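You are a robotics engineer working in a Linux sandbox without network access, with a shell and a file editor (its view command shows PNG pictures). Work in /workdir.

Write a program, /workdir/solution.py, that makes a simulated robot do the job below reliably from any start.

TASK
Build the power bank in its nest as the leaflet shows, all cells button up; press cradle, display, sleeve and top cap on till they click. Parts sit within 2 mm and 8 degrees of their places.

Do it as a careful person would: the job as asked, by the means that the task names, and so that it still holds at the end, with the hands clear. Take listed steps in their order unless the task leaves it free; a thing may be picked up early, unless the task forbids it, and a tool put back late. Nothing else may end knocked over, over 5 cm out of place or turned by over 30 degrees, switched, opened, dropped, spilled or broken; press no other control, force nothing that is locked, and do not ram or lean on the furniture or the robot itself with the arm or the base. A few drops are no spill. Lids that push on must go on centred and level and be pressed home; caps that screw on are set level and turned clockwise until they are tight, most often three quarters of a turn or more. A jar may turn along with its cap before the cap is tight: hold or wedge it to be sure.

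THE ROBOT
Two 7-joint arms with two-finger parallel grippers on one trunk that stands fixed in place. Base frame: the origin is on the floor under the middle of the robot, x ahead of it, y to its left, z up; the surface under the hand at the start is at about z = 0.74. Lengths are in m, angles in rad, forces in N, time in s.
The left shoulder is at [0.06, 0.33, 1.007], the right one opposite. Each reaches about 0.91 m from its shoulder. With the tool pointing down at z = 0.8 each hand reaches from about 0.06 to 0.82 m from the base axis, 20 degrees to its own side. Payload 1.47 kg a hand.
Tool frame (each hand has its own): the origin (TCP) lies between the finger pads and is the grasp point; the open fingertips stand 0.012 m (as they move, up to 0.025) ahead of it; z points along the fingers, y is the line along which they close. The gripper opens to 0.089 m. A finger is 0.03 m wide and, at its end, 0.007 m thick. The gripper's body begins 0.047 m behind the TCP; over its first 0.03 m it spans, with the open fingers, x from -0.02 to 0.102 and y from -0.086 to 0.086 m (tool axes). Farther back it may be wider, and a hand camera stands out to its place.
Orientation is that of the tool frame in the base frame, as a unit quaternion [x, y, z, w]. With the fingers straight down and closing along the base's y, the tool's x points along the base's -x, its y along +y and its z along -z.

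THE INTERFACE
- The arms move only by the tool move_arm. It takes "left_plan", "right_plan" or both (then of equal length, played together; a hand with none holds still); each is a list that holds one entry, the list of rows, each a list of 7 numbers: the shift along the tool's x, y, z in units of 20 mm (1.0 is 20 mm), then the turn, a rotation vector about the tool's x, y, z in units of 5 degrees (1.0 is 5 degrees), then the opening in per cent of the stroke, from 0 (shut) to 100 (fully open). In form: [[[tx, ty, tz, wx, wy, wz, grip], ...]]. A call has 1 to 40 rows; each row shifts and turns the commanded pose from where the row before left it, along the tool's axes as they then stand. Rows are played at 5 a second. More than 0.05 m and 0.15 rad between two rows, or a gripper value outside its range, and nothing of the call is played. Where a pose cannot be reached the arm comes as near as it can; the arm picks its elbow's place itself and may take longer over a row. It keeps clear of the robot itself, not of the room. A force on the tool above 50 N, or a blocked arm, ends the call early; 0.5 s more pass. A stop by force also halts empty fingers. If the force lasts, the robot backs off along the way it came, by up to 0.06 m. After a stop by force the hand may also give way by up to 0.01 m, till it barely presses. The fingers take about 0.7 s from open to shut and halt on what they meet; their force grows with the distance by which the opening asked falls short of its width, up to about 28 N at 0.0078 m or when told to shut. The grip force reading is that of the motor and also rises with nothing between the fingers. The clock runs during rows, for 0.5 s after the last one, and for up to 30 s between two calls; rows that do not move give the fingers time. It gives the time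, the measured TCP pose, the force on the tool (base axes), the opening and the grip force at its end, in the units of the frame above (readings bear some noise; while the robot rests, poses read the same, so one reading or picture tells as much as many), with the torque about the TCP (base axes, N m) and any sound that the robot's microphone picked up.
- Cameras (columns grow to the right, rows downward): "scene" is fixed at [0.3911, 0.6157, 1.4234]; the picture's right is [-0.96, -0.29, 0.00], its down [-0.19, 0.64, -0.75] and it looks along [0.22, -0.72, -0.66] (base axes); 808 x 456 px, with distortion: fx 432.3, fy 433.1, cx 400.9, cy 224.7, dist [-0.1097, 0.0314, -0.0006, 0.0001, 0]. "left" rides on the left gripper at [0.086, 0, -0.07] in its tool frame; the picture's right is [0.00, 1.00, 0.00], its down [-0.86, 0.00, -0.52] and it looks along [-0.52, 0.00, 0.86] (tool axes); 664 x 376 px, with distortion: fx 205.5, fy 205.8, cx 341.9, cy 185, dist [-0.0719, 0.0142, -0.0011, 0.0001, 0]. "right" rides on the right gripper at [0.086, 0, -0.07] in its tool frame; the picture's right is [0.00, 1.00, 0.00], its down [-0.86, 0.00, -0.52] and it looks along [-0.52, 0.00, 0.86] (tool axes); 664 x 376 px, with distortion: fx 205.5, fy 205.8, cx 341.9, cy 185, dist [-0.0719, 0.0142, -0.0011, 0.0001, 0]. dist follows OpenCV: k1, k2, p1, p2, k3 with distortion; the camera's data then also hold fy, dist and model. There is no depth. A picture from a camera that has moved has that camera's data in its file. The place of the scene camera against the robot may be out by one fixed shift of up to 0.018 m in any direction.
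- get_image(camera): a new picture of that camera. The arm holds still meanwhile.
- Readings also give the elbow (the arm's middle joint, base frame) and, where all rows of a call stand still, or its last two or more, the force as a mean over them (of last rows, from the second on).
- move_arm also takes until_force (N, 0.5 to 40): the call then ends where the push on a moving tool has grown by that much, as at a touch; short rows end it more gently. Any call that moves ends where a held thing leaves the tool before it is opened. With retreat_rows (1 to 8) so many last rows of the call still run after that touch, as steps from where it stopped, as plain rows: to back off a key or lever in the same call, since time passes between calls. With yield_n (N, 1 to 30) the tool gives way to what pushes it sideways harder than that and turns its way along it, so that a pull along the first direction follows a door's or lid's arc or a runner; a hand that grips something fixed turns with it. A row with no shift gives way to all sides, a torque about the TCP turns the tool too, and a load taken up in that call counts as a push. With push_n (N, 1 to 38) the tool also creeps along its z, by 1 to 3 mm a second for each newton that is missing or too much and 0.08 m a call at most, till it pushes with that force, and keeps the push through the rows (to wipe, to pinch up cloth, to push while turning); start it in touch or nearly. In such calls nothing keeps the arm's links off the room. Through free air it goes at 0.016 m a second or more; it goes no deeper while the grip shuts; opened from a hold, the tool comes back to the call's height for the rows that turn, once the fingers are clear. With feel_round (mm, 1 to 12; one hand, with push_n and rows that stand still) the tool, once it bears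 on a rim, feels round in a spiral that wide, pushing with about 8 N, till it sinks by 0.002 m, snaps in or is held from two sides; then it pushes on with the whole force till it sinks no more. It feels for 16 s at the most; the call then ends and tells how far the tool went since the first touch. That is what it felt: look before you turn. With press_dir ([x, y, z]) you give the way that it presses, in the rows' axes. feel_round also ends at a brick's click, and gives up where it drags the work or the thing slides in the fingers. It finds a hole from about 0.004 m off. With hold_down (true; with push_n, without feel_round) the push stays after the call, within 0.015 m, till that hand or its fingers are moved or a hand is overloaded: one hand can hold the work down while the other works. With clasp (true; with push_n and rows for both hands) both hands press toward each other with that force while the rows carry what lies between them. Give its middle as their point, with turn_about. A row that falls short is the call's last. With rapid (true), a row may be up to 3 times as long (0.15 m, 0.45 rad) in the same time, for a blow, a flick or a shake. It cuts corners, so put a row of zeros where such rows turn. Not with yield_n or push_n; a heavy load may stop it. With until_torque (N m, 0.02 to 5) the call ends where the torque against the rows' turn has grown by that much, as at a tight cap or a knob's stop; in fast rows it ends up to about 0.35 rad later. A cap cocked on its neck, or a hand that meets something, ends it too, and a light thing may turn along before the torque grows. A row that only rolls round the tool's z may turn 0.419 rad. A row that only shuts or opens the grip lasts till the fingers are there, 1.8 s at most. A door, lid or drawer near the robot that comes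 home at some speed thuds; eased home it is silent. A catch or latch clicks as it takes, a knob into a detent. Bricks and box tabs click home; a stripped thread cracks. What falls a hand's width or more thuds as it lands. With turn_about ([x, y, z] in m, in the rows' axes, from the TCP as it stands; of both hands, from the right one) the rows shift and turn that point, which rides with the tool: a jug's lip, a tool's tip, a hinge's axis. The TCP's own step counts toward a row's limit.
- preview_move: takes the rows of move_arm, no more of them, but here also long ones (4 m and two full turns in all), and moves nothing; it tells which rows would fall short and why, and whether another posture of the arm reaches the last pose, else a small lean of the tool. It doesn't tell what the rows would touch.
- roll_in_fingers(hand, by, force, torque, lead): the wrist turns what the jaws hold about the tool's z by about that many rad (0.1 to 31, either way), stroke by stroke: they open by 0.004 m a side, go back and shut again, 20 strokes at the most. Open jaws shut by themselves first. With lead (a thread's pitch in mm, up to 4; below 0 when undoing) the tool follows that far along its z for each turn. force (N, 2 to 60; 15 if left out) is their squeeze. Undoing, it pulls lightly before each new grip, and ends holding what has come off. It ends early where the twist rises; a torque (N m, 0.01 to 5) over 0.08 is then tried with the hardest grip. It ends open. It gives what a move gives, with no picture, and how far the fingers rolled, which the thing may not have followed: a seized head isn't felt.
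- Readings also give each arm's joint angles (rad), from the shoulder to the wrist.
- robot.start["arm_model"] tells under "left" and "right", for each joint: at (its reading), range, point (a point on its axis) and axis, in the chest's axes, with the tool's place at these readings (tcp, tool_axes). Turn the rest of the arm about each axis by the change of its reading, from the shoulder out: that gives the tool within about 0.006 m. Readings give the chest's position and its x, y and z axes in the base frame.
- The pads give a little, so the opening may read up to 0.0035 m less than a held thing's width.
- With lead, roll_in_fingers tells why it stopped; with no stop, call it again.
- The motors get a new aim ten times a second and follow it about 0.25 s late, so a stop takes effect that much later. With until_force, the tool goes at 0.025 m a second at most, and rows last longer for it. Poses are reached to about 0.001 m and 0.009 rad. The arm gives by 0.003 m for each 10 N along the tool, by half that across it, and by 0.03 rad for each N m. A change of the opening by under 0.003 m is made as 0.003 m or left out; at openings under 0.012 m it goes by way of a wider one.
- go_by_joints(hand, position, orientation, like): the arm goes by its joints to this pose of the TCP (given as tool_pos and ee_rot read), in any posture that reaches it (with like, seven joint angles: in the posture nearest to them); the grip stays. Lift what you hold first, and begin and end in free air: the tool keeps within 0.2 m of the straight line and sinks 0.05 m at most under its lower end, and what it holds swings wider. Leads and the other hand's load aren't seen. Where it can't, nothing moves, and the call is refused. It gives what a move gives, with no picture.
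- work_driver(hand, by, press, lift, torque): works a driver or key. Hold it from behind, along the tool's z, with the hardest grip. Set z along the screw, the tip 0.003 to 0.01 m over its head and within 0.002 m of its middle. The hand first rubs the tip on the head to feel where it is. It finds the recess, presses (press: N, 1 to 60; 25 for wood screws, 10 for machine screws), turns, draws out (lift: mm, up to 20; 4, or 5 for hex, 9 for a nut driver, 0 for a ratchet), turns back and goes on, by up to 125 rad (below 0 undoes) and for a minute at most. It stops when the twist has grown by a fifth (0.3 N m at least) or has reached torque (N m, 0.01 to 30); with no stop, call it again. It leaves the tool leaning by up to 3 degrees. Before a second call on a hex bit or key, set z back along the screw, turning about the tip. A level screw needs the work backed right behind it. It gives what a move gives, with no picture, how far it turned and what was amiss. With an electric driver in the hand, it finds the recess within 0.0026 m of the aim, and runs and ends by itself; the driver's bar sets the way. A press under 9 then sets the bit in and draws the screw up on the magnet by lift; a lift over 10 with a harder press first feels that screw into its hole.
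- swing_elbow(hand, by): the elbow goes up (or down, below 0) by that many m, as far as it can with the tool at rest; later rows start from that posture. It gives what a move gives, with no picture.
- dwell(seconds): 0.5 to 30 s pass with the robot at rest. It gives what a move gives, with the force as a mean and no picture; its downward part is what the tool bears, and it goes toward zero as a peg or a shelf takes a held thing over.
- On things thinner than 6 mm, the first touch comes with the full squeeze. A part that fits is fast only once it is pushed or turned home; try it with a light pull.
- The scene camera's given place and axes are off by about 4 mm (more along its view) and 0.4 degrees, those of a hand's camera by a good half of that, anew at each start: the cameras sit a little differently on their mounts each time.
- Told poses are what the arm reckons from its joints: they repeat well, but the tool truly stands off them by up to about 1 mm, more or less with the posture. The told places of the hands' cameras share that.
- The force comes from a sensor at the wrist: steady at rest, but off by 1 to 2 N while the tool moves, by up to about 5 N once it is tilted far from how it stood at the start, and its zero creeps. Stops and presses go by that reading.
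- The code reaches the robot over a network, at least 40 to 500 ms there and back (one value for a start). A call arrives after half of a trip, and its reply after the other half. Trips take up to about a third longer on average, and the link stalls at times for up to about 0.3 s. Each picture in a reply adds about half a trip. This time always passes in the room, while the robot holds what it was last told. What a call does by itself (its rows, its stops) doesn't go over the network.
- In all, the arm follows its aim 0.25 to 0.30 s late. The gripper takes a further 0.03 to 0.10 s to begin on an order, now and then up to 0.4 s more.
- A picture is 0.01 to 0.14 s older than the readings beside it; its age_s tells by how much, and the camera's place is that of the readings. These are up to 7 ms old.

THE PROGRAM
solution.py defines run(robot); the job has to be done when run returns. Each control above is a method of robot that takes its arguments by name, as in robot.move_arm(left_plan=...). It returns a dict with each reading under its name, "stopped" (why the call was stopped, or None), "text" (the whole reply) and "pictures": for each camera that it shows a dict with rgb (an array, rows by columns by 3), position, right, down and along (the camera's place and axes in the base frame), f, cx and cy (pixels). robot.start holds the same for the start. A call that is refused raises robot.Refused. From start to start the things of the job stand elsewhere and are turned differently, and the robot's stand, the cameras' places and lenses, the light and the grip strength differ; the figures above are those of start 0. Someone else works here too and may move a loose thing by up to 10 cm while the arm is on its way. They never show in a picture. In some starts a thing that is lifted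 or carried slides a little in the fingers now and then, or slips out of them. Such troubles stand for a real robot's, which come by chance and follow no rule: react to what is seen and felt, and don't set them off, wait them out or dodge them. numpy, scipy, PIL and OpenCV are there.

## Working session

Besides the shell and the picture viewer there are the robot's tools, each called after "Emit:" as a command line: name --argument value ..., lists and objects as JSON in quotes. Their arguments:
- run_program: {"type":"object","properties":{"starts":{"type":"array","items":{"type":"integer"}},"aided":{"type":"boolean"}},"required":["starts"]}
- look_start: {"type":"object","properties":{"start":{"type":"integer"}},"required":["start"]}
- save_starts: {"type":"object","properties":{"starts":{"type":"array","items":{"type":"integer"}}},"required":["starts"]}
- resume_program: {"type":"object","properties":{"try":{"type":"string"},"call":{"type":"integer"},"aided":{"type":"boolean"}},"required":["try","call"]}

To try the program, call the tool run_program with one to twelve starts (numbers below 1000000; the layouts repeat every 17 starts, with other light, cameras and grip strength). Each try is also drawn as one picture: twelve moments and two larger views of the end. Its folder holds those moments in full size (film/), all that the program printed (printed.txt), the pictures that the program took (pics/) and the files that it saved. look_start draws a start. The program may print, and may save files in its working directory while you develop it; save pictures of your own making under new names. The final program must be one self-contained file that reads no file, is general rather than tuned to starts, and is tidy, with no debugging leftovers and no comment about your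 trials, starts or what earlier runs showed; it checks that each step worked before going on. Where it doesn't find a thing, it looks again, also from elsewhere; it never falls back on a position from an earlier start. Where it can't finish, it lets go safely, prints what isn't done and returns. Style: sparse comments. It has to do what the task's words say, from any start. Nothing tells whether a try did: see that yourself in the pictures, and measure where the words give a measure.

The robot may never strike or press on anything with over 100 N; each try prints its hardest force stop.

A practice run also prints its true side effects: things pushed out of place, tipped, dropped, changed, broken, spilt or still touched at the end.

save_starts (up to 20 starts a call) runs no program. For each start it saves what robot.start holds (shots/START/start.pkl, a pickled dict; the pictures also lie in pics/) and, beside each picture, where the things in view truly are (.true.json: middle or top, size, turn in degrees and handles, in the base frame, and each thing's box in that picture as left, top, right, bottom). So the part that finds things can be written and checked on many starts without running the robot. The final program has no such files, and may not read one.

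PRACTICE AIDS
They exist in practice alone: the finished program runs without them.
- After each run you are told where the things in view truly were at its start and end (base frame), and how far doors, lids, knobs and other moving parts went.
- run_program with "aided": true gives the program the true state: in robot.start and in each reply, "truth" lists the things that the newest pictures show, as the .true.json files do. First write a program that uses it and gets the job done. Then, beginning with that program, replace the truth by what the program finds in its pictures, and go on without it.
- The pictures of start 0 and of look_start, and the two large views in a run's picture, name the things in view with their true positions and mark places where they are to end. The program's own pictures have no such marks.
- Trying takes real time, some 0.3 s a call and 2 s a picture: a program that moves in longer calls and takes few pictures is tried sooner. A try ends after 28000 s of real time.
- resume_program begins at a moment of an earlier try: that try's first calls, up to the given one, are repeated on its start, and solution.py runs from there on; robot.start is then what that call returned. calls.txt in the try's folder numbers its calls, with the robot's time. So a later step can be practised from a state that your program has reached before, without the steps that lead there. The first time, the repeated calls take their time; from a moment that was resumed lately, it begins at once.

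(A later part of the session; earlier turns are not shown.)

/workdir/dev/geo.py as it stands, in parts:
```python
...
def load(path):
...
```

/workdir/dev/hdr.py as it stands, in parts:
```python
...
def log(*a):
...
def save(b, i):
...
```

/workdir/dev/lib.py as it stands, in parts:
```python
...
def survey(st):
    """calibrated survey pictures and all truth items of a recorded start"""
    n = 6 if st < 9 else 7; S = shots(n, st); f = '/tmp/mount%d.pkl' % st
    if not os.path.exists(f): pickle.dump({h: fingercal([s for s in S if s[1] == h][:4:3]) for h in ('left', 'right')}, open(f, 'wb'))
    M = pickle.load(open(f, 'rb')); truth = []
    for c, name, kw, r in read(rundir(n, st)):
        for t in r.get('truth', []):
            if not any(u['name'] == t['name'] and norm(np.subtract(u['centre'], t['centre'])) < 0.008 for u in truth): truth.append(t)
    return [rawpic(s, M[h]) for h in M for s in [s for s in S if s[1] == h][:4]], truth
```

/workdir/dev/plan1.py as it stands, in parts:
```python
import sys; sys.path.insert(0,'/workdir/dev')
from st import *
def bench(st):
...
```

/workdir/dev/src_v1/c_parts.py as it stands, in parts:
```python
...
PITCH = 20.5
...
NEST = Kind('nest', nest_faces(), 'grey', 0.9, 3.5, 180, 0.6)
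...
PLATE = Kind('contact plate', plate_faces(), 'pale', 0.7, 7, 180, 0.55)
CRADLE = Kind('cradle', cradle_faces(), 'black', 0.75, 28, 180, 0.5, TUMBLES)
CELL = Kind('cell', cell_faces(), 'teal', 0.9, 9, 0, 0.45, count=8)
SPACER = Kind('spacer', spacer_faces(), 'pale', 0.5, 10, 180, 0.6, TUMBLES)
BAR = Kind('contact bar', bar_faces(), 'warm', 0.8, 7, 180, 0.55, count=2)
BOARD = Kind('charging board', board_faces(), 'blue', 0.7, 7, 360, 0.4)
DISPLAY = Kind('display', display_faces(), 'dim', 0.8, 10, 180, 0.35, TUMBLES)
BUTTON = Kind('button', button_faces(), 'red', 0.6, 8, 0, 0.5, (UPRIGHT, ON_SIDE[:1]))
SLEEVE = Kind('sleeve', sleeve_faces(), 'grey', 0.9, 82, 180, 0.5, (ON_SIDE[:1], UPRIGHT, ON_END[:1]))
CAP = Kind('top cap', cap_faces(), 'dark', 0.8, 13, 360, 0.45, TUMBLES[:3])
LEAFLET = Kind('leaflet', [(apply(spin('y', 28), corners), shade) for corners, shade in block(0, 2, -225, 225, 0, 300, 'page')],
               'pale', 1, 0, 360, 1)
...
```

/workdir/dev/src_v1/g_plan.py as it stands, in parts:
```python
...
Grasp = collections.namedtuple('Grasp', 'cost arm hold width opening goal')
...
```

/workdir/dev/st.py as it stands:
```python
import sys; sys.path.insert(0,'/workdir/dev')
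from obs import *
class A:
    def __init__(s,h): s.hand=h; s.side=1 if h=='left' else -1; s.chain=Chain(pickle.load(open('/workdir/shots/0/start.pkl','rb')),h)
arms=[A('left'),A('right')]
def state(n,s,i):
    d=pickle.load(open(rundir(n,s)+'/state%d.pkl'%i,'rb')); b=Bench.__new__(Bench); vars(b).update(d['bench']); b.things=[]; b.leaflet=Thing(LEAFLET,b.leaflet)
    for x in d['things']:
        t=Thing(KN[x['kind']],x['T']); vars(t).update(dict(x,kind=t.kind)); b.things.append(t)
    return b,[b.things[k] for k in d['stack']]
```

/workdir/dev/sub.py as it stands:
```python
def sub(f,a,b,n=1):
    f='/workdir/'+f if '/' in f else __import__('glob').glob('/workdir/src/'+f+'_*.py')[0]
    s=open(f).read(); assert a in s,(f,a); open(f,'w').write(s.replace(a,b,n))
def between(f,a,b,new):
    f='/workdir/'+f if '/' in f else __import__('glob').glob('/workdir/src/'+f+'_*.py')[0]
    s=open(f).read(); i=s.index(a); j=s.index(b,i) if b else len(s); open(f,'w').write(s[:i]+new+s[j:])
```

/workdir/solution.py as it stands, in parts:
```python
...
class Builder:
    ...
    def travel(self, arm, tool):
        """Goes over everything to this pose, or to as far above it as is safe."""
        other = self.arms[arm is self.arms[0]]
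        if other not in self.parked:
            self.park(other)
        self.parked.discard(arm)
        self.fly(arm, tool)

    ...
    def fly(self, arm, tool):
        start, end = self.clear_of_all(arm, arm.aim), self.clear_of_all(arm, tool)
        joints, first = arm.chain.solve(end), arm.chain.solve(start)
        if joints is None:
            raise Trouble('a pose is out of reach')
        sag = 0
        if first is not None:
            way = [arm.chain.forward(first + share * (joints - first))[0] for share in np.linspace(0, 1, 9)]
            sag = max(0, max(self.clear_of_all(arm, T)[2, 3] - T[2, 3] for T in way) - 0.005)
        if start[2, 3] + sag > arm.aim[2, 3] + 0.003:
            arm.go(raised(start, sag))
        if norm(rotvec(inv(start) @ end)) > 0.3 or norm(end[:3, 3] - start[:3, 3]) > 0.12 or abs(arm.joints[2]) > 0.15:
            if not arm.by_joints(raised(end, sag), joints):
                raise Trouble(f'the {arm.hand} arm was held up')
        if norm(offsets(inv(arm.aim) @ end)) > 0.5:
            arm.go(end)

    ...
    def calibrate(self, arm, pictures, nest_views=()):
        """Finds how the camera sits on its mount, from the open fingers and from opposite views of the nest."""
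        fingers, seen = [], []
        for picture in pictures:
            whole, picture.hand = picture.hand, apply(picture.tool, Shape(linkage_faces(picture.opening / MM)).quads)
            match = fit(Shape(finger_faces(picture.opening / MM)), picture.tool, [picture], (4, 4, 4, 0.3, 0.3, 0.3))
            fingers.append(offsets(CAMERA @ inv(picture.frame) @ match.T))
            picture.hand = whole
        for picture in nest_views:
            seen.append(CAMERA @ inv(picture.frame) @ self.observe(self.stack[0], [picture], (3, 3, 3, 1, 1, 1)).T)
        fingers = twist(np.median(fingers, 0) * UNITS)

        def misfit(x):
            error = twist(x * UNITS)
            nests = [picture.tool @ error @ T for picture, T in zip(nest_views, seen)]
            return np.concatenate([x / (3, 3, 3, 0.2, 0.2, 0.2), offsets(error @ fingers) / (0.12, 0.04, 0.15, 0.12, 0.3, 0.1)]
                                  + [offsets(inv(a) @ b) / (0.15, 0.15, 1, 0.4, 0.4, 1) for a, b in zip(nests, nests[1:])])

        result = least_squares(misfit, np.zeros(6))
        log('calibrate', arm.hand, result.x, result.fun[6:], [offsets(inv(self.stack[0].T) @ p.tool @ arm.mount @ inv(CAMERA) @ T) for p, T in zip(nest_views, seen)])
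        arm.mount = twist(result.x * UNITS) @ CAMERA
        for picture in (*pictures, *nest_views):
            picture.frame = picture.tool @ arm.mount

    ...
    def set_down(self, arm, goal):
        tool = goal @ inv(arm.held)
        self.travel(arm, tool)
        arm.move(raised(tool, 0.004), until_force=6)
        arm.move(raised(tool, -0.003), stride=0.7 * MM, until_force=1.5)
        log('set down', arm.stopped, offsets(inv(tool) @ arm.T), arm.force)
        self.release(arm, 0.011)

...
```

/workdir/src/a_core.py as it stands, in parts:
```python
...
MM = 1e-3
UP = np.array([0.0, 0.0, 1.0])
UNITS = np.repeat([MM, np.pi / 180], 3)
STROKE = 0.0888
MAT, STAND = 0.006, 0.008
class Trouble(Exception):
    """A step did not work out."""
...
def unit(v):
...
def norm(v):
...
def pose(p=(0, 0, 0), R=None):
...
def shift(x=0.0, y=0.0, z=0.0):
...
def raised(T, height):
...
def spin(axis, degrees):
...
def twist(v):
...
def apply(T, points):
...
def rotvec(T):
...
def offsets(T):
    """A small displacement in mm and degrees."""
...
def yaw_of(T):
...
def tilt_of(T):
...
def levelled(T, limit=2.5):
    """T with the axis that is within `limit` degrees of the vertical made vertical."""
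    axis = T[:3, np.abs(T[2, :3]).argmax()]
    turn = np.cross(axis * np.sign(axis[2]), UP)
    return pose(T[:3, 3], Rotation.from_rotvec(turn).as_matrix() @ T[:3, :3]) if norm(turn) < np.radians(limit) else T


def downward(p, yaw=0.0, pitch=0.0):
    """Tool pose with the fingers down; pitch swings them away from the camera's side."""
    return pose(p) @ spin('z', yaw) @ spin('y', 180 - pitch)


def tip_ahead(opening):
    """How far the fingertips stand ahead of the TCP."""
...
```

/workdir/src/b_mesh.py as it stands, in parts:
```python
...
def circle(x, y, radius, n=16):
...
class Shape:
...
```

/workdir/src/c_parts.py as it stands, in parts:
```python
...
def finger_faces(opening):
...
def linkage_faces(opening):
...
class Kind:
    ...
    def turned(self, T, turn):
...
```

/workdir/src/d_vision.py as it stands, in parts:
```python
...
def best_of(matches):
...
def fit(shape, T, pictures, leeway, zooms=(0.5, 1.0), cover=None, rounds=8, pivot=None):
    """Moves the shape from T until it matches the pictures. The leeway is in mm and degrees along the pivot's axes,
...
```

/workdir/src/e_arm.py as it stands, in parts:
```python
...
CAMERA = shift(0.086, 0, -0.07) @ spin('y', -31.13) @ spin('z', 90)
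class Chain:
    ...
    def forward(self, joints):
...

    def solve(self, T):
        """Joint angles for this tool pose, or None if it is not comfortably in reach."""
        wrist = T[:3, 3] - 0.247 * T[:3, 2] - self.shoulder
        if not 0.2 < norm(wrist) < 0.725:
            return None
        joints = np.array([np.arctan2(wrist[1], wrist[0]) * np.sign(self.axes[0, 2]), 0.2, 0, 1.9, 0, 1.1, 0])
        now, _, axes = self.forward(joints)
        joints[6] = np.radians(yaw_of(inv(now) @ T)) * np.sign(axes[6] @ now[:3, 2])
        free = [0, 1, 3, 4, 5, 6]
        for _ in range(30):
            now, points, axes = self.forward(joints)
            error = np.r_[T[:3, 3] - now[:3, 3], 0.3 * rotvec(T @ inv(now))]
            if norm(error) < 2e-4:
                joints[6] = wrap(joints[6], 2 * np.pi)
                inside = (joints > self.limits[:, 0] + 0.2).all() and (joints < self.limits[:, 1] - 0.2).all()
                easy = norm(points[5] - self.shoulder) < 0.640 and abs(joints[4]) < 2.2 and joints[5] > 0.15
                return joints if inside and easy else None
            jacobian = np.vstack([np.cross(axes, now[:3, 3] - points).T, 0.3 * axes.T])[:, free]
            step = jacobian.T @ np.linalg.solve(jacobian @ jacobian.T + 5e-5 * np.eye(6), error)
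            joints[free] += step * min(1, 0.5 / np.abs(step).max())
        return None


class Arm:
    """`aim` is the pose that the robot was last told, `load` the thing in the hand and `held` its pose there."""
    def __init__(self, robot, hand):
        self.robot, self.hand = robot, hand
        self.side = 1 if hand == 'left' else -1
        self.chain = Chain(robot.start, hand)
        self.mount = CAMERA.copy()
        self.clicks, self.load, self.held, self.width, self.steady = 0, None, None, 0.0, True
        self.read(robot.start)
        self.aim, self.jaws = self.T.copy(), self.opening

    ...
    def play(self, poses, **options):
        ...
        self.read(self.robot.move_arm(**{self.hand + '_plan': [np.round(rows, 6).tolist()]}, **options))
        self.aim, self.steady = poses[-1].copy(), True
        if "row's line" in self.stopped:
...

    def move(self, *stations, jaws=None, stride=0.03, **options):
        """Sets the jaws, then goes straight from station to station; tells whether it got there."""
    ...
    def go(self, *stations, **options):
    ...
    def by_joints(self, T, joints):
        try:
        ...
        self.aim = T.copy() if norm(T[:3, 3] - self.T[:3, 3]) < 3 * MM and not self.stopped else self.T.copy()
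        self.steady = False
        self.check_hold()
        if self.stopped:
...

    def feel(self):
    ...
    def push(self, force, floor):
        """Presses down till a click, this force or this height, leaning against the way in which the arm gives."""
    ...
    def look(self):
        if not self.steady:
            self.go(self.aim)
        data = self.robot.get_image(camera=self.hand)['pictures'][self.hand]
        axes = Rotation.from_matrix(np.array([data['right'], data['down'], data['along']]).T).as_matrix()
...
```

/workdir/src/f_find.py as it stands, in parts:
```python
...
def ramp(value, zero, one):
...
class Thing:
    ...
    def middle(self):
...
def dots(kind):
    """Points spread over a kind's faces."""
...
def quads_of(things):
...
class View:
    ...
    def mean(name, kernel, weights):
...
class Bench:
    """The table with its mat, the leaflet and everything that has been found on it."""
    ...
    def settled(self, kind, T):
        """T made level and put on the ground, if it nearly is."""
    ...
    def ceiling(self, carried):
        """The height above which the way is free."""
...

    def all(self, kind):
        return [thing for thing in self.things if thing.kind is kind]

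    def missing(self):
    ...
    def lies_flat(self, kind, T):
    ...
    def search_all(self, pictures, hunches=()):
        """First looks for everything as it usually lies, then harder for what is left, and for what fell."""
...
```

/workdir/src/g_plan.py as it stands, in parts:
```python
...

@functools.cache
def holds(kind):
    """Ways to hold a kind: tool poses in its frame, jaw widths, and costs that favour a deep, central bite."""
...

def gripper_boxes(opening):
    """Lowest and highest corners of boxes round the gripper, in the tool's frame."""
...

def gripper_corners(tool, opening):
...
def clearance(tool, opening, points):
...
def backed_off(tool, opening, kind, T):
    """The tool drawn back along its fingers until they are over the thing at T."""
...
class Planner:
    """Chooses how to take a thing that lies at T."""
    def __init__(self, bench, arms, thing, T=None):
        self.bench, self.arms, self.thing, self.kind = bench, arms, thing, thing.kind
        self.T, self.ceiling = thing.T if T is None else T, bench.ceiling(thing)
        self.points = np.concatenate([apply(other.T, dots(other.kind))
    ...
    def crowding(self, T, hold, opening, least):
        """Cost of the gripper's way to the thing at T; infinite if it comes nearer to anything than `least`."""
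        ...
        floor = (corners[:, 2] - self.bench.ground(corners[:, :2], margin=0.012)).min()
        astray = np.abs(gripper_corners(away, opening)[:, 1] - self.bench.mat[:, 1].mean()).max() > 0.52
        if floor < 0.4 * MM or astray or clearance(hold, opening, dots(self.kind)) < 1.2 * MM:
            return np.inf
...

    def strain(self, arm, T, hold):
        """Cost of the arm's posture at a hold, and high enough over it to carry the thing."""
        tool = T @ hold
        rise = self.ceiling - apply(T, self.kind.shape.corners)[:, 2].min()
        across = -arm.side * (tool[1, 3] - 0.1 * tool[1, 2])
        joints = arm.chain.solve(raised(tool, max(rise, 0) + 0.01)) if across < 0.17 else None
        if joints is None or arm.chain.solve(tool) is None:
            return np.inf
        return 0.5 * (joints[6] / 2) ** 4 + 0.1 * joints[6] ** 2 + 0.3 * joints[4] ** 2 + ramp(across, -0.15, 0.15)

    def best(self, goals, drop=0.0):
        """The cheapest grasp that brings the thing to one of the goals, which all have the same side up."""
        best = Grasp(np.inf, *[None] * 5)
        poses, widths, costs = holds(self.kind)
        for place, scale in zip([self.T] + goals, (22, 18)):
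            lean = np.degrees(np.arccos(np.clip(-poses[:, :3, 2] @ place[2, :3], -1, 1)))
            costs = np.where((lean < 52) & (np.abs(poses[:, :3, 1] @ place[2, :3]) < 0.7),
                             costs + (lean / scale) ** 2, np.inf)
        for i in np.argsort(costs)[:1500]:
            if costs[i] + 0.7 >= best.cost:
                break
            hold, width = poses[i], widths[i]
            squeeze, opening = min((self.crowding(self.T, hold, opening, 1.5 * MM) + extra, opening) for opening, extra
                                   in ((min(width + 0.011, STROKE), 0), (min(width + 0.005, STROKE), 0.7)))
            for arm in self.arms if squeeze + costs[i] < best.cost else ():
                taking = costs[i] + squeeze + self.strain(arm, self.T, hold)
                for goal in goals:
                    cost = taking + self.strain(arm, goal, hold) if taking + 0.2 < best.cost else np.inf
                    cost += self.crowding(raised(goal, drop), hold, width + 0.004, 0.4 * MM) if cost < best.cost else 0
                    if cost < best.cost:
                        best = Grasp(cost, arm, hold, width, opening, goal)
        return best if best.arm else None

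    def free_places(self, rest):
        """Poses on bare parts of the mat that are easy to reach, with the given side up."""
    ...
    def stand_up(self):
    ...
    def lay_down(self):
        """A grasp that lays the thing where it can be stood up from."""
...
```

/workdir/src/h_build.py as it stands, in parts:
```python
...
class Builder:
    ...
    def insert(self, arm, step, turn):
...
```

```bash
cd /workdir; cat > /tmp/e.py <<'E'
import sys; sys.path.insert(0,'/workdir/dev')
from sub import *
sub('g',"def gripper_boxes(opening):","@functools.cache\ndef gripper_boxes(opening):")
between('g','    def strain(','    def free_places','''    def strain(self, arm, T, hold):
        """Cost of the arm's posture at a hold, and high enough over it to carry the thing."""
        tool = T @ hold
        key = arm, *np.round(tool[:3] * (20, 20, 20, 100)).flat
        if key not in self.strains:
            rise = self.ceiling - apply(T, self.kind.shape.corners)[:, 2].min()
            across = -arm.side * (tool[1, 3] - 0.1 * tool[1, 2])
            joints = arm.chain.solve(raised(tool, max(rise, 0) + 0.015)) if across < 0.17 else None
            self.strains[key] = np.inf if joints is None or arm.chain.solve(tool) is None else (
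                0.5 * (joints[6] / 2) ** 4 + 0.1 * joints[6] ** 2 + 0.3 * joints[4] ** 2 + ramp(across, -0.15, 0.15))
        return self.strains[key]

    def best(self, goals, drop=0.0):
        """A cheap grasp that brings the thing to one of the goals, which all have the same side up."""
        best, (poses, widths, costs) = Grasp(np.inf, *[None] * 5), holds(self.kind)
        for place, scale in zip([self.T] + goals, (22, 18)):
            lean = np.degrees(np.arccos(np.clip(-poses[:, :3, 2] @ place[2, :3], -1, 1)))
            costs = np.where((lean < 52) & (np.abs(poses[:, :3, 1] @ place[2, :3]) < 0.7),
                             costs + (lean / scale) ** 2, np.inf)
        for tried, i in enumerate(np.argsort(costs)[:1500]):
            if costs[i] + 0.7 + tried / 60 >= best.cost:
                break
            hold, width = poses[i], widths[i]
            squeeze, opening = min((self.crowding(self.T, hold, opening, 1.5 * MM) + extra, opening) for opening, extra
                                   in ((min(width + 0.011, STROKE), 0), (min(width + 0.005, STROKE), 0.7)))
            for goal in goals if costs[i] + squeeze < best.cost else ():
                strains = [self.strain(arm, self.T, hold) + self.strain(arm, goal, hold) for arm in self.arms]
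                cost = costs[i] + squeeze + min(strains)
                cost += self.crowding(raised(goal, drop), hold, width + 0.004, 0.4 * MM) if cost < best.cost else 0
                if cost < best.cost:
                    best = Grasp(cost, self.arms[np.argmin(strains)], hold, width, opening, goal)
        return best if best.arm else None

''')
sub('g',"self.T, self.ceiling = thing.T if T is None else T, bench.ceiling(thing)","self.T, self.ceiling, self.strains = thing.T if T is None else T, bench.ceiling(thing), {}")
E
python3 /tmp/e.py; cd dev; (python3 plan1.py 0 1 2 3 4 5 6 7 8 > /tmp/d0.txt 2>&1 &  python3 plan1.py 9 10 11 12 13 14 15 16 > /tmp/d1.txt 2>&1; wait); cat /tmp/d0.txt /tmp/d1.txt | cut -c1-300
```

```text
0 30s cell:r3.0/10/w18(4s) cell:r5.4/19/w18(15s) button:l6.8/10/w8(5s) UPsleeve:r43.8/44/w1(1s)
1 10s button:l2.1/0/w8(3s) UPsleeve:r45.9/44/w1(0s)
2 10s button:l1.8/0/w8(3s) UPsleeve:r43.8/44/w1(0s)
3 27s plate:l6.3/0/w38(1s) UPcell:r13.5/45/w18(1s) button:l4.9/10/w8(8s) UPsleeve:r43.5/44/w1(0s) cap:r19.4/30/w46(12s)
4 40s cell:r3.0/20/w18(16s) cell:l6.4/19/w18(15s) LAYsleeve:r4.3/0/w82(1s) UPsleeve:r43.3/45/w1(0s)
5 12s button:l2.0/0/w8(3s) UPsleeve:r43.7/45/w1(0s)
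6 10s UPsleeve:l42.7/44/w1(0s)
7 12s button:l4.6/0/w8(6s) UPsleeve:r43.2/44/w1(0s)
8 44s cell:r5.1/20/w18(14s) cell:r2.3/10/w18(11s) cell:r2.2/9/w18(9s) spacer:r4.9/20/w42(2s) button:r4.9/0/w8(6s) UPsleeve:r43.5/45/w1(0s)
9 12s plate:r5.8/0/w79(1s) button:r1.7/0/w8(4s) UPsleeve:r43.0/45/w1(1s)
10 9s plate:l3.5/0/w38(1s) UPsleeve:l46.5/42/w1(0s)
11 14s button:r4.6/0/w8(7s) UPsleeve:l42.7/44/w1(0s)
12 43s LAYcell:r5.9/19/w18(34s) UPcell:r14.1/44/w18(1s) button:l2.1/0/w8(3s) UPsleeve:r43.0/44/w1(0s)
13 27s spacer:l5.9/9/w83(3s) button:r4.6/20/w8(16s) UPsleeve:r43.9/42/w1(0s)
14 20s spacer:r5.1/0/w83(3s) button:l2.3/0/w8(3s) LAYsleeve:r5.7/0/w82(3s) UPsleeve:l43.1/44/w1(0s)
15 16s button:l5.0/10/w8(8s) UPsleeve:r43.2/44/w1(0s)
16 39s cell:l1.4/10/w18(3s) cell:l2.7/19/w18(14s) cell:l1.9/9/w18(10s) cell:r3.1/9/w18(1s) LAYsleeve:r4.6/0/w82(2s) UPsleeve:l44.7/45/w1(0s)
```

```bash
cd /workdir; cat > /tmp/e.py <<'E'
import sys; sys.path.insert(0,'/workdir/dev')
from sub import *
sub('g',"tried / 60","tried / 400")
sub('g',"""            hold, width = poses[i], widths[i]
""","""            hold, width = poses[i], widths[i]
            if costs[i] + 0.3 + min(self.strain(arm, self.T, hold) for arm in self.arms) >= best.cost:
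                continue
""")
E
python3 /tmp/e.py; cd dev; (python3 plan1.py 0 3 4  8 > /tmp/d0.txt 2>&1 &  python3 plan1.py 12 13 16 > /tmp/d1.txt 2>&1; wait); cat /tmp/d0.txt /tmp/d1.txt | cut -c1-300
```

```text
0 7s cell:r3.0/10/w18(0s) cell:r3.3/19/w18(0s) button:l4.3/9/w8(1s) UPsleeve:r43.8/44/w1(1s)
3 24s plate:l5.4/0/w38(2s) UPcell:r13.5/45/w18(1s) button:l3.7/10/w8(2s) UPsleeve:r43.5/44/w1(0s) cap:r16.8/20/w46(14s)
4 6s cell:r3.0/20/w18(1s) cell:l3.2/19/w18(0s) LAYsleeve:r4.3/0/w82(1s) UPsleeve:r43.3/45/w1(0s)
8 18s cell:r5.1/20/w18(0s) spacer:r4.9/20/w42(0s) button:r4.6/0/w8(14s) UPsleeve:r43.5/45/w1(0s)
12 15s LAYcell:r5.9/19/w18(4s) UPcell:r13.8/44/w18(2s) button:l1.3/0/w8(4s) UPsleeve:r43.1/44/w1(1s)
13 3s spacer:l5.9/9/w83(0s) button:r4.6/20/w8(1s) UPsleeve:r43.9/42/w1(0s)
16 12s LAYsleeve:r4.6/0/w82(2s) UPsleeve:l44.7/45/w1(0s)
```

```bash
cd /workdir; cat > src/h_build.py <<'E'


# ---------------------------------------------------------------- the job

# In mm: the place in the frame of the support, the heights above it at which the part meets a rim, the height under
# which it is surely in, and the height from which it may be let slide home.
Step = collections.namedtuple('Step', 'kind support place rims seated drop')
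STEPS = [Step(PLATE, BASE, (0, 0, 9.8), (3,), 3.2, 2),
         Step(CRADLE, BASE, (0, 0, 9.8), (4,), 2.4, 0),
         *[Step(CELL, CRADLE, (x, y, 2.8), (65, 25), 19, 15) for x, y in SITES],
         Step(SPACER, CRADLE, (0, 0, 59), (9,), 2, 0),
         *[Step(BAR, SPACER, (0, y, 8.8), (11, 2), 1, 0) for y in (PITCH / 2, -PITCH / 2)],
         Step(BOARD, SPACER, (0, 0, 16.7), (3,), 1.4, 0),
         Step(DISPLAY, BOARD, (6, 0, 1.7), (2.5,), 2.2, 0),
         Step(BUTTON, BOARD, (28.9, 0, 1.7), (2.5,), 1.1, 0),
         Step(SLEEVE, SPACER, (0, 0, -59), (79, 28), 4, 0),
         Step(CAP, SLEEVE, (0, 0, 78), (4,), 2.6, 0)]
CLICKING = (CRADLE, DISPLAY, SLEEVE, CAP)
# Places (x, y to the hand's own side) and pitches from which each hand looks over the table, in two rounds.
OUTLOOKS = (((0.42, 0.3, -10), (0.66, 0.3, -15), (0.66, 0.1, -15), (0.42, 0.1, -10)),
            ((0.34, 0.22, 0), (0.52, 0.38, -10), (0.68, 0.2, -25), (0.54, 0.18, -10), (0.54, 0.02, -10)))


class Builder:
    def __init__(self, robot):
        self.arms = [Arm(robot, 'left'), Arm(robot, 'right')]
        self.bench, self.nest, self.stack, self.parked = None, None, [], set()

    # ---- moving about

    def clear_of_all(self, arm, tool):
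        points = gripper_corners(tool, 0.0)
        if arm.load:
            points = np.r_[points, apply(tool @ arm.held, arm.load.kind.shape.corners)]
        ceiling = self.bench.ceiling(arm.load) if self.stack else 0.83
        return raised(tool, max(0, ceiling - points[:, 2].min()))

    def travel(self, arm, tool, jaws=None):
        """Goes over everything to this pose, or to as far above it as is safe."""
        self.park(self.arms[arm is self.arms[0]])
        self.parked.discard(arm)
        self.fly(arm, tool, jaws)

    def park(self, arm):
        if arm not in self.parked:
            self.fly(arm, downward((0.33, 0.33 * arm.side, 1.0), 100 * arm.side), None)
            self.parked.add(arm)

    def fly(self, arm, tool, jaws):
        start, end = self.clear_of_all(arm, arm.aim), self.clear_of_all(arm, tool)
        if norm(rotvec(inv(start) @ end)) < 0.3 and norm(end[:3, 3] - start[:3, 3]) < 0.12 and abs(arm.joints[2]) < 0.15:
            return arm.go(start, start, end, jaws=jaws)
        joints, first, sag = arm.chain.solve(end, 0.015), arm.chain.solve(start, 0.015), 0
        if joints is None:
            raise Trouble('a pose is out of reach')
        if first is not None:
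            way = [arm.chain.forward(first + share * (joints - first))[0] for share in np.linspace(0, 1, 9)]
            sag = max(0, max(self.clear_of_all(arm, T)[2, 3] - T[2, 3] for T in way) - 0.005)
        if start[2, 3] + sag > arm.aim[2, 3] + 0.003:
            arm.go(raised(start, sag))
        arm.by_joints(raised(end, sag), joints)
        arm.go(end, jaws=jaws)

    def hover(self, arm, tool, point, distance, jaws=None):
        """Goes to a pose turned like the tool from which the camera looks steeply down on the point."""
        for slant, height in ((0.35, 1), (0.7, 1), (1.0, 1), (1.0, 0.8), (0.0, 1), (0.0, 0.8)):
            ray = unit(slant * (tool @ CAMERA)[:3, 2] + (1 - slant) * tool[:3, 2])
            view = pose(point - height * distance * ray - (tool @ CAMERA)[:3, 3]) @ tool
            view[:3, 3] += ray / min(ray[2], -0.6) * (self.clear_of_all(arm, view)[2, 3] - view[2, 3])
            view = self.clear_of_all(arm, view)
            leaflet = apply(self.bench.leaflet.T, dots(LEAFLET))
            if arm.chain.solve(view) is not None and clearance(view, STROKE, leaflet) > 0.015 and self.bench.holds(view):
                return self.travel(arm, view, jaws)
        self.travel(arm, tool, jaws)

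    # ---- looking

    def survey(self, outlooks):
        pictures = {}
        for arm in sorted(self.arms, key=lambda arm: arm in self.parked):
            for x, y, pitch in outlooks:
                self.travel(arm, downward((x, y * arm.side, 0.92), 180, pitch), None if arm.jaws == STROKE else STROKE)
                pictures[arm.look()] = arm
        return pictures

    def calibrate(self, arm, pictures, nest_views=()):
        """Finds how the camera sits on its mount, from the open fingers and from opposite views of the nest."""
        fingers = []
        for picture in pictures:
            whole, picture.hand = picture.hand, apply(picture.tool, Shape(linkage_faces(picture.opening)).quads)
            match = fit(Shape(finger_faces(picture.opening)), picture.tool, [picture], (4, 4, 4, 0.3, 0.3, 0.3))
            fingers.append(offsets(CAMERA @ inv(picture.frame) @ match.T))
            picture.hand = whole
        fingers = twist(np.median(fingers, 0) * UNITS)
        seen = [CAMERA @ inv(picture.frame) @ self.observe(self.nest, [picture], (3, 3, 3, 1, 1, 1)).T
                for picture in nest_views]

        def misfit(x):
            error = twist(x * UNITS)
            nests = [picture.tool @ error @ T for picture, T in zip(nest_views, seen)]
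            return np.concatenate([x / (3, 3, 3, 0.2, 0.2, 0.2),
                                   offsets(error @ fingers) / (0.12, 0.04, 0.15, 0.12, 0.3, 0.1),
                                   *(offsets(inv(a) @ b) / (0.15, 0.15, 1, 0.4, 0.4, 1)
                                     for a, b in zip(nests, nests[1:]))])

        arm.mount = twist(least_squares(misfit, np.zeros(6)).x * UNITS) @ CAMERA
        log('calibrate', arm.hand, offsets(arm.mount @ inv(CAMERA)), quiet=True)
        for picture in (*pictures, *nest_views):
            picture.frame = picture.tool @ arm.mount

    def get_ready(self):
        """Calibrates the cameras and finds the nest and all the parts."""
        pictures = self.survey(OUTLOOKS[0])
        own = {arm: [picture for picture in pictures if pictures[picture] is arm] for arm in self.arms}
        for arm in self.arms:
            self.calibrate(arm, own[arm])
        pictures = list(pictures)
        self.bench = Bench(pictures)
        self.find_all(pictures)
        if NEST in self.bench.missing():
            raise Trouble('the nest is not to be seen')
        self.nest, = self.bench.all(NEST)
        self.nest.T = self.nest.T @ spin('z', 180 * (self.nest.T[1, 0] > 0))
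        for arm in sorted(self.arms, key=lambda arm: arm in self.parked):
            views = []
            for yaw in (90, 270):
                self.travel(arm, downward(self.nest.T[:3, 3] + 0.1 * UP, yaw) @ shift(-0.05))
                views.append(arm.look())
            self.calibrate(arm, own[arm], views)
            self.nest.T = levelled(self.observe(self.nest, views, (3, 3, 3, 0, 0, 1)).T)
            log('nest', arm.hand, self.nest.T[:3, 3] / MM, round(yaw_of(self.nest.T), 2))
        self.bench.table = self.nest.T[2, 3] - MAT
        for thing in self.bench.things:
            thing.T = self.bench.settled(thing.kind, thing.T)
        self.bench.stands = [apply(thing.T, dots(kind)) for kind in ON_STANDS for thing in self.bench.all(kind)]
        self.stack = [Thing(BASE, self.nest.T)]
        self.bench.things += self.stack

    def find_all(self, pictures, hunches=()):
        self.bench.search_all(pictures, hunches)
        if self.bench.missing():
            log('missing', [kind.name for kind in self.bench.missing()])
            self.bench.search_all([*pictures, *self.survey(OUTLOOKS[1])], hunches)

    def review(self, step):
        """Empties the hands and finds the loose things anew."""
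        self.put_aside()
        pictures = list(self.survey(OUTLOOKS[0]))
        hunches = [thing for thing in self.bench.things if thing not in (self.nest, *self.stack)]
        if any(thing.lost and norm((thing.middle - self.nest.middle)[:2]) < 0.06 for thing in hunches):
            hunches += [Thing(step.kind, raised(self.seat(step), rim * MM)) for rim in (0, step.rims[-1])]
        self.bench.things = [self.nest, *self.stack]
        self.find_all(pictures, hunches)

    def observe(self, thing, pictures, leeway, starts=(), pivot=None):
        near = [other for other in self.bench.things if other is not thing and norm(other.middle - thing.middle) < 0.16]
        starts = starts or [thing.T]
        matches = [fit(thing.kind.shape, T, pictures, leeway, cover=quads_of(near), pivot=pivot) for T in starts]
        for match, T in zip(matches, starts):
            match.T = match.T @ spin('z', 0 if thing.kind.period else -yaw_of(inv(T) @ match.T))
            match.score -= 0.02 * (T is not starts[0])
        return best_of(matches)

    def sight(self, thing, grasp):
        """Looks closely at a loose thing; tells whether it lies as the grasp was planned for."""
        arm, kind, before = grasp.arm, thing.kind, thing.T
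        self.hover(arm, thing.T @ grasp.hold, thing.top, 0.12, grasp.opening)
        pictures, flat = [arm.look()], self.bench.lies_flat(kind, thing.T)
        if not flat or tilt_of(arm.aim) < 150:
            self.travel(arm, thing.T @ grasp.hold)
            pictures.append(arm.look())
        starts = [thing.T] + [kind.turned(thing.T, turn) for turn in LOOK_ALIKES.get(kind, ())]
        match = self.observe(thing, pictures, (4, 4, 0.2, 0, 0, 5) if flat else (4, 4, 2, 6, 6, 6), starts)
        if match.score < 0.8 * kind.good:
            starts = [shift(x, y) @ T for x, y in circle(0, 0, 0.007, 5) for T in starts]
            match = best_of([match, self.observe(thing, pictures, (4, 4, 1, 4, 4, 10), starts)])
        log('sight', kind.name, round(float(match.score), 2), offsets(inv(before) @ match.T), apply(match.T, kind.shape.middle) / MM, tilt_of(match.T).round(1), len(pictures))
        doubted = sum(norm(decoy.middle - thing.middle) < 0.008 for decoy in self.bench.decoys)
        if match.score < (0.7 - 0.15 * doubted) * kind.good:
            self.bench.decoys.append(thing)
            raise Trouble(f'the {kind.name} is not where it was seen')
        thing.T = self.bench.settled(kind, match.T) if flat else levelled(match.T)
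        change = offsets(inv(before @ grasp.hold) @ thing.T @ grasp.hold)
        return norm(change[:3]) < 6 and norm(change[3:]) < 10

    def check_load(self, arm, picture):
        """Corrects the pose of what the hand holds, which may have slid in the fingers."""
        thing, pads = arm.load, picture.tool @ shift(z=tip_ahead(arm.opening) - 4 * MM)
        thing.T = picture.tool @ arm.held
        firm, slid = (self.observe(thing, [picture], leeway, pivot=pads)
                      for leeway in ((0.5, 0.25, 0.15, 1, 0.6, 0.3), (5, 0.4, 5, 2, 10, 1)))
        thing.T = slid.T if slid.score > firm.score + 0.03 else firm.T
        log('in hand', thing.kind.name, round(float(firm.score), 2), offsets(inv(pads) @ firm.T @ inv(picture.tool @ arm.held) @ pads), *(('SLID', round(float(slid.score), 2), offsets(inv(pads) @ slid.T @ inv(picture.tool @ arm.held) @ pads)) if thing.T is slid.T else ()))
        arm.held = inv(picture.tool) @ thing.T

    def seat(self, step):
        support, = (thing for thing in self.stack if thing.kind is step.support)
        return support.T @ pose(np.multiply(step.place, MM))

    def track(self, step, pictures):
        """Corrects where the step's support stands, with all that is on it."""
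        upper = self.stack[[thing.kind for thing in self.stack].index(step.support):]
        T = upper[0].T
        whole = Shape([(corners, thing.kind.name + shade) for thing in upper for corners, (_, shade)
                       in zip(apply(inv(T) @ thing.T, thing.kind.shape.quads) / MM, thing.kind.shape.faces)])
        others = [thing for thing in self.bench.things if thing not in upper and norm(thing.middle - T[:3, 3]) < 0.25]
        match = fit(whole, T, pictures, (2, 2, 0.2, 0, 0, 1), cover=quads_of(others), rounds=6)
        log('track', step.support.name, round(float(match.score), 2), offsets(inv(T) @ match.T)[[0, 1, 2, 5]], offsets(inv(self.nest.T) @ match.T)[[0, 1, 5]])
        if match.score < 0.15:
            raise Trouble(f'the {step.support.name} is not to be seen in the nest')
        correction = shift(*match.T[:2, 3], T[2, 3]) @ spin('z', yaw_of(match.T)) @ inv(T)
        for thing in upper:
            thing.T = correction @ thing.T

    def inspect(self, arm, step, thing):
        """Looks at a part that was let go, if need be from above too; tells whether it is in its place."""
        pictures, top = [], shift(z=thing.kind.size[2])
        for heights in ((0,), (0, 4, 10, 16, 22)):
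            thing.T = self.seat(step)
            if pictures:
                self.hover(arm, arm.aim, thing.top, 0.13)
            pictures.append(arm.look())
            self.track(step, pictures)
            seat = self.seat(step)
            match = self.observe(thing, pictures, (1, 1, 1.5, 3, 3, 3), [raised(seat, h * MM) for h in heights])
            thing.T, error = match.T, offsets(inv(seat @ top) @ match.T @ top)
            log('inspect', thing.kind.name, round(float(match.score), 2), error)
            if match.score > 0.5 * thing.kind.good and max(norm(error[:2]), abs(error[2]), norm(error[3:]) / 3) < 1.8:
                return True
        return False

    # ---- handling

    def pick(self, thing, grasp):
        arm, tool = grasp.arm, thing.T @ grasp.hold
        away = backed_off(tool, grasp.opening, thing.kind, thing.T)
        above = self.clear_of_all(arm, away)
        arm.go(above, above, away)
        arm.move(tool, stride=0.004, until_force=5)
        miss = offsets(inv(tool) @ arm.T) * (1, 0, 1, 0, 1, 0)
        reached = norm(miss[:3]) < 2
        if reached:
            arm.move(jaws=0)
        log('gripped', round(arm.opening / MM, 1), miss[[0, 2]], offsets(inv(tool) @ arm.T)[:3], arm.force)
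        if not reached or abs(arm.opening - grasp.width) > 1.3 * MM + 0.01 * grasp.width:
            arm.go(away, jaws=grasp.opening)
            raise Trouble(f'the {thing.kind.name} was missed')
        miss = offsets(inv(tool) @ arm.T) * (1, 0, 1, 0, 1, 0)
        arm.load, arm.held, arm.width = thing, inv(grasp.hold @ twist(miss * UNITS)), arm.opening

    def release(self, arm, gap):
        thing, arm.load = arm.load, None
        thing.T = arm.T @ arm.held
        away = backed_off(arm.aim, arm.opening + gap, thing.kind, thing.T)
        arm.go(away, self.clear_of_all(arm, away), jaws=arm.opening + gap, stride=0.02)

    def set_down(self, arm, goal):
        thing = arm.load
        self.travel(arm, goal @ inv(arm.held))
        self.check_load(arm, arm.look())
        tool = goal @ inv(arm.held)
        arm.go(self.clear_of_all(arm, tool), raised(tool, 0.015))
        arm.move(raised(tool, -0.004), stride=1.2 * MM, until_force=2)
        log('set down', offsets(inv(tool) @ arm.T)[:3], arm.force)
        self.release(arm, 0.011)
        thing.T = goal

    def put_aside(self):
        for arm in [arm for arm in self.arms if arm.load]:
            planner, hold = Planner(self.bench, [arm], arm.load, arm.T @ arm.held), inv(arm.held)
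            places = planner.free_places(levelled(pose(R=planner.T[:3, :3]), 60))
            self.set_down(arm, min(places, key=lambda T: min(planner.strain(arm, T, hold), 100)
                                   + min(planner.crowding(raised(T, 4 * MM), hold, arm.width + 0.006, MM), 50)))

    def lower(self, arm, step, home):
        """Lowers the part to its place, feeling for the way at a rim; tells whether it went in."""
        def height(T):
            return (T[2, 3] - home[2, 3]) / MM

        points, end = Planner(self.bench, self.arms, arm.load).points, -4
        if step.kind is CELL:
            end = next((h for h in range(2, step.drop)
                        if clearance(raised(home, h * MM), arm.opening + 0.004, points) > 1.5 * MM), step.drop)
        for _ in step.rims:
            heights = [height(arm.aim)]
            while heights[-1] > end:
                near = any(-4 < heights[-1] - rim < 5 for rim in (*step.rims, 0))
                heights.append(max(end, heights[-1] - (1.3 if near else 4.5)))
            arm.move(*(raised(home, h * MM) for h in heights), until_force=3)
            log('lower', (arm.T[:3, 3] - home[:3, 3]) / MM, arm.force)
            before = height(arm.T)
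            if before < step.seated:
                return True
            arm.feel()
            log('FEEL', (arm.T[:3, 3] - home[:3, 3]) / MM, arm.force, arm.stopped[28:70])
            if height(arm.T) < step.seated + 0.6 or height(arm.T) > before - 1.5:
                break
            home = raised(arm.aim, -height(arm.aim) * MM)
        return height(arm.T) < step.seated + 0.6

    def insert(self, arm, step, turn):
        def home():
            return self.seat(step) @ turn @ inv(arm.held)

        clicks, start = arm.clicks, (step.rims[0] + 4) * MM
        for x, y in [(0, 0)] + circle(0, 0, 0.8 * MM, 3):
            top = np.r_[self.seat(step)[:2, 3], max(thing.top[2] for thing in self.stack)]
            self.hover(arm, home(), top, 0.14)
            picture = arm.look()
            self.check_load(arm, picture)
            self.track(step, [picture])
            above = self.clear_of_all(arm, raised(home(), start))
            arm.go(above, above, raised(home(), start))
            self.check_load(arm, arm.look())
            if self.lower(arm, step, shift(x, y) @ home()):
                if step.kind in CLICKING and arm.clicks == clicks:
                    arm.push(36, home()[2, 3] - 3 * MM)
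                return arm.clicks > clicks
            arm.go(raised(arm.aim, home()[2, 3] + start - arm.aim[2, 3]), stride=0.005)
        raise Trouble(f'the {step.kind.name} does not go in')

    def press(self, arm, step, thing):
        """Presses a part home with the fingertips; tells whether it got there."""
        kind, clicks = step.kind, arm.clicks
        opening = 0.039 if kind is SLEEVE else 0.0
        top = np.r_[thing.top[:2], self.seat(step)[2, 3] + (0.0104 if kind is SPACER else kind.size[2])]
        tool = downward(top + tip_ahead(opening) * UP, yaw_of(self.nest.T) + 90 + 90 * arm.side)
        self.travel(arm, tool, opening)
        arm.move(raised(tool, -0.004), stride=2 * MM, until_force=3)
        log('TOUCH', (arm.T[:3, 3] - tool[:3, 3]) / MM, arm.force)
        gap = (arm.T[2, 3] - tool[2, 3]) / MM
        if kind in CLICKING and gap < step.seated + 1 and arm.clicks == clicks:
            arm.push(41, tool[2, 3] - 3 * MM)
        elif kind not in CLICKING and 1 < gap < step.seated + 3:
            arm.push(20, tool[2, 3])
        return arm.clicks > clicks if kind in CLICKING else abs(arm.T[2, 3] - tool[2, 3]) < 1.5 * MM

    # ---- the steps

    def plan(self, step):
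        """A part for this step and a grasp that brings it to its place or, failing that, to a better place."""
        goals = [self.seat(step) @ spin('z', yaw) for yaw in range(0, 360, step.kind.period or 45)]
        loose = [thing for thing in self.bench.all(step.kind) if thing not in self.stack]
        for thing in sorted(loose, key=lambda thing: norm(thing.middle - self.nest.middle) + (tilt_of(thing.T) > 20)):
            planner = Planner(self.bench, self.arms, thing)
            grasp = planner.best(goals, step.drop * MM) if tilt_of(thing.T) < 50 else None
            if not grasp or grasp.cost > 10:
                detour = planner.stand_up()
                then = detour and Planner(self.bench, self.arms, thing, detour.goal).best(goals, step.drop * MM)
                if then and (not grasp or then.cost < grasp.cost - 6):
                    return thing, detour, False
            if grasp:
                return thing, grasp, True
            if detour := planner.lay_down():
                return thing, detour, False
        raise Trouble(f'the {step.kind.name} ' + ('cannot be taken hold of' if loose else 'is not to be seen'))

    def advance(self, step):
        """One go at a step; tells whether the part is in its place by now."""
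        thing, grasp, direct = self.plan(step)
        arm, turn = grasp.arm, inv(self.seat(step)) @ grasp.goal
        log('grasp', arm.hand, 'direct' if direct else 'STAGE', round(grasp.cost, 1), grasp.hold[:3, 3] / MM, round(180 - tilt_of(thing.T @ grasp.hold)), round(grasp.width / MM))
        if not self.sight(thing, grasp):
            return False
        self.pick(thing, grasp)
        if not direct:
            self.set_down(arm, grasp.goal)
            return False
        done = self.insert(arm, step, turn)
        self.release(arm, 0.004)
        if step.kind not in CLICKING:
            done = self.inspect(arm, step, thing)
        seat = self.seat(step)
        if not done and step.kind in (*CLICKING, CELL, SPACER) and norm(thing.middle[:2] - seat[:2, 3]) < 3 * MM:
            done = self.press(arm, step, thing)
        if not done:
            raise Trouble(f'the {step.kind.name} is not home')
        error = offsets(inv(seat) @ thing.T) * (1, 1, 0, 0, 0, 1) * (step.kind in (PLATE, SPACER, BAR, BOARD))
        thing.T = seat @ twist(error * UNITS)
        self.stack.append(thing)
        return True

    def build(self):
        """Works through the steps, looking over the table again after each mishap."""
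        mishaps, goes, in_doubt = 0, 0, False
        while len(self.stack) <= len(STEPS) and mishaps < 6 and goes < 16:
            goes += 1
            try:
                if not self.stack:
                    self.get_ready()
                step = STEPS[len(self.stack) - 1]
                if in_doubt:
                    self.review(step)
                in_doubt = False
                log.save(self)
                if self.advance(step):
                    mishaps = goes = 0
            except Trouble as trouble:
                print(f'{trouble}; looking again')
                log('TROUBLE', trouble)
                mishaps, in_doubt = mishaps + 1, True


def run(robot):
    builder = Builder(robot)
    for action in (builder.build, builder.put_aside, *(functools.partial(builder.park, arm) for arm in builder.arms)):
        try:
            action()
        except Exception as error:
            log.trace()
            print(f'stopped: {error!r}')
    left = [step.kind.name for step in STEPS[max(len(builder.stack) - 1, 0):]]
    print('not done: ' + ', '.join(left) if left else 'the power bank is built')
E
cat > /tmp/e.py <<'E'
import sys; sys.path.insert(0,'/workdir/dev')
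from sub import *
sub('e',"self.clicks, self.load, self.held, self.width, self.steady = 0, None, None, 0.0, True","self.clicks, self.load, self.held, self.width = 0, None, None, 0.0")
sub('e',"self.aim, self.steady = poses[-1].copy(), True","self.aim = poses[-1].copy()")
sub('e',"        self.steady = False\n","")
sub('e',"        if not self.steady:\n            self.go(self.aim)\n","")
sub('e',"def solve(self, T):","def solve(self, T, stretch=0.0):")
sub('e',"< 0.725:","< 0.725 + stretch:")
sub('e',"                inside = (joints > self.limits[:, 0] + 0.2).all() and (joints < self.limits[:, 1] - 0.2).all()\n                easy = norm(points[5] - self.shoulder) < 0.640 and abs(joints[4]) < 2.2 and joints[5] > 0.15\n                return joints if inside and easy else None",
"                room = min(*(joints - self.limits[:, 0]), *(self.limits[:, 1] - joints), 2.4 - abs(joints[4]),\n                           joints[5] + 0.05, 10 * (0.66 - norm(points[5] - self.shoulder)))\n                return joints if room > 0.2 - 10 * stretch else None")
between('a',"    turn = np.cross(axis","def downward","""    turn = np.cross(axis * np.sign(axis[2]), UP)
    turn = turn * np.arcsin(norm(turn)) / (norm(turn) + 1e-12)
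    return pose(T[:3, 3], Rotation.from_rotvec(turn).as_matrix() @ T[:3, :3]) if norm(turn) < np.radians(limit) else T


""")
sub('f',"    def all(self, kind):",'''    def holds(self, tool):
        """Whether the hand keeps to the table's width."""
        return np.abs(gripper_corners(tool, STROKE / 2)[:, 1] - self.mat[:, 1].mean()).max() < 0.52

    def all(self, kind):''')
sub('g',"        astray = np.abs(gripper_corners(away, opening)[:, 1] - self.bench.mat[:, 1].mean()).max() > 0.52\n","")
sub('g',"or astray or","or not self.bench.holds(away) or")
sub('f',"def holds(self, tool)","def has_room_for(self, tool)"); sub('g',"self.bench.holds(","self.bench.has_room_for("); sub('h',"self.bench.holds(","self.bench.has_room_for(")
E
python3 /tmp/e.py; grep -n "Tally\|side effect" -r runs/013_start5/printed.txt | head; tail -5 runs/013_start5/printed.txt; head -5 runs/013_start5/calls.txt
```

```text
1 3.1 s go_by_joints
2 7.1 s go_by_joints
3 8.1 s move_arm
4 8.3 s get_image
5 10.2 s go_by_joints
```

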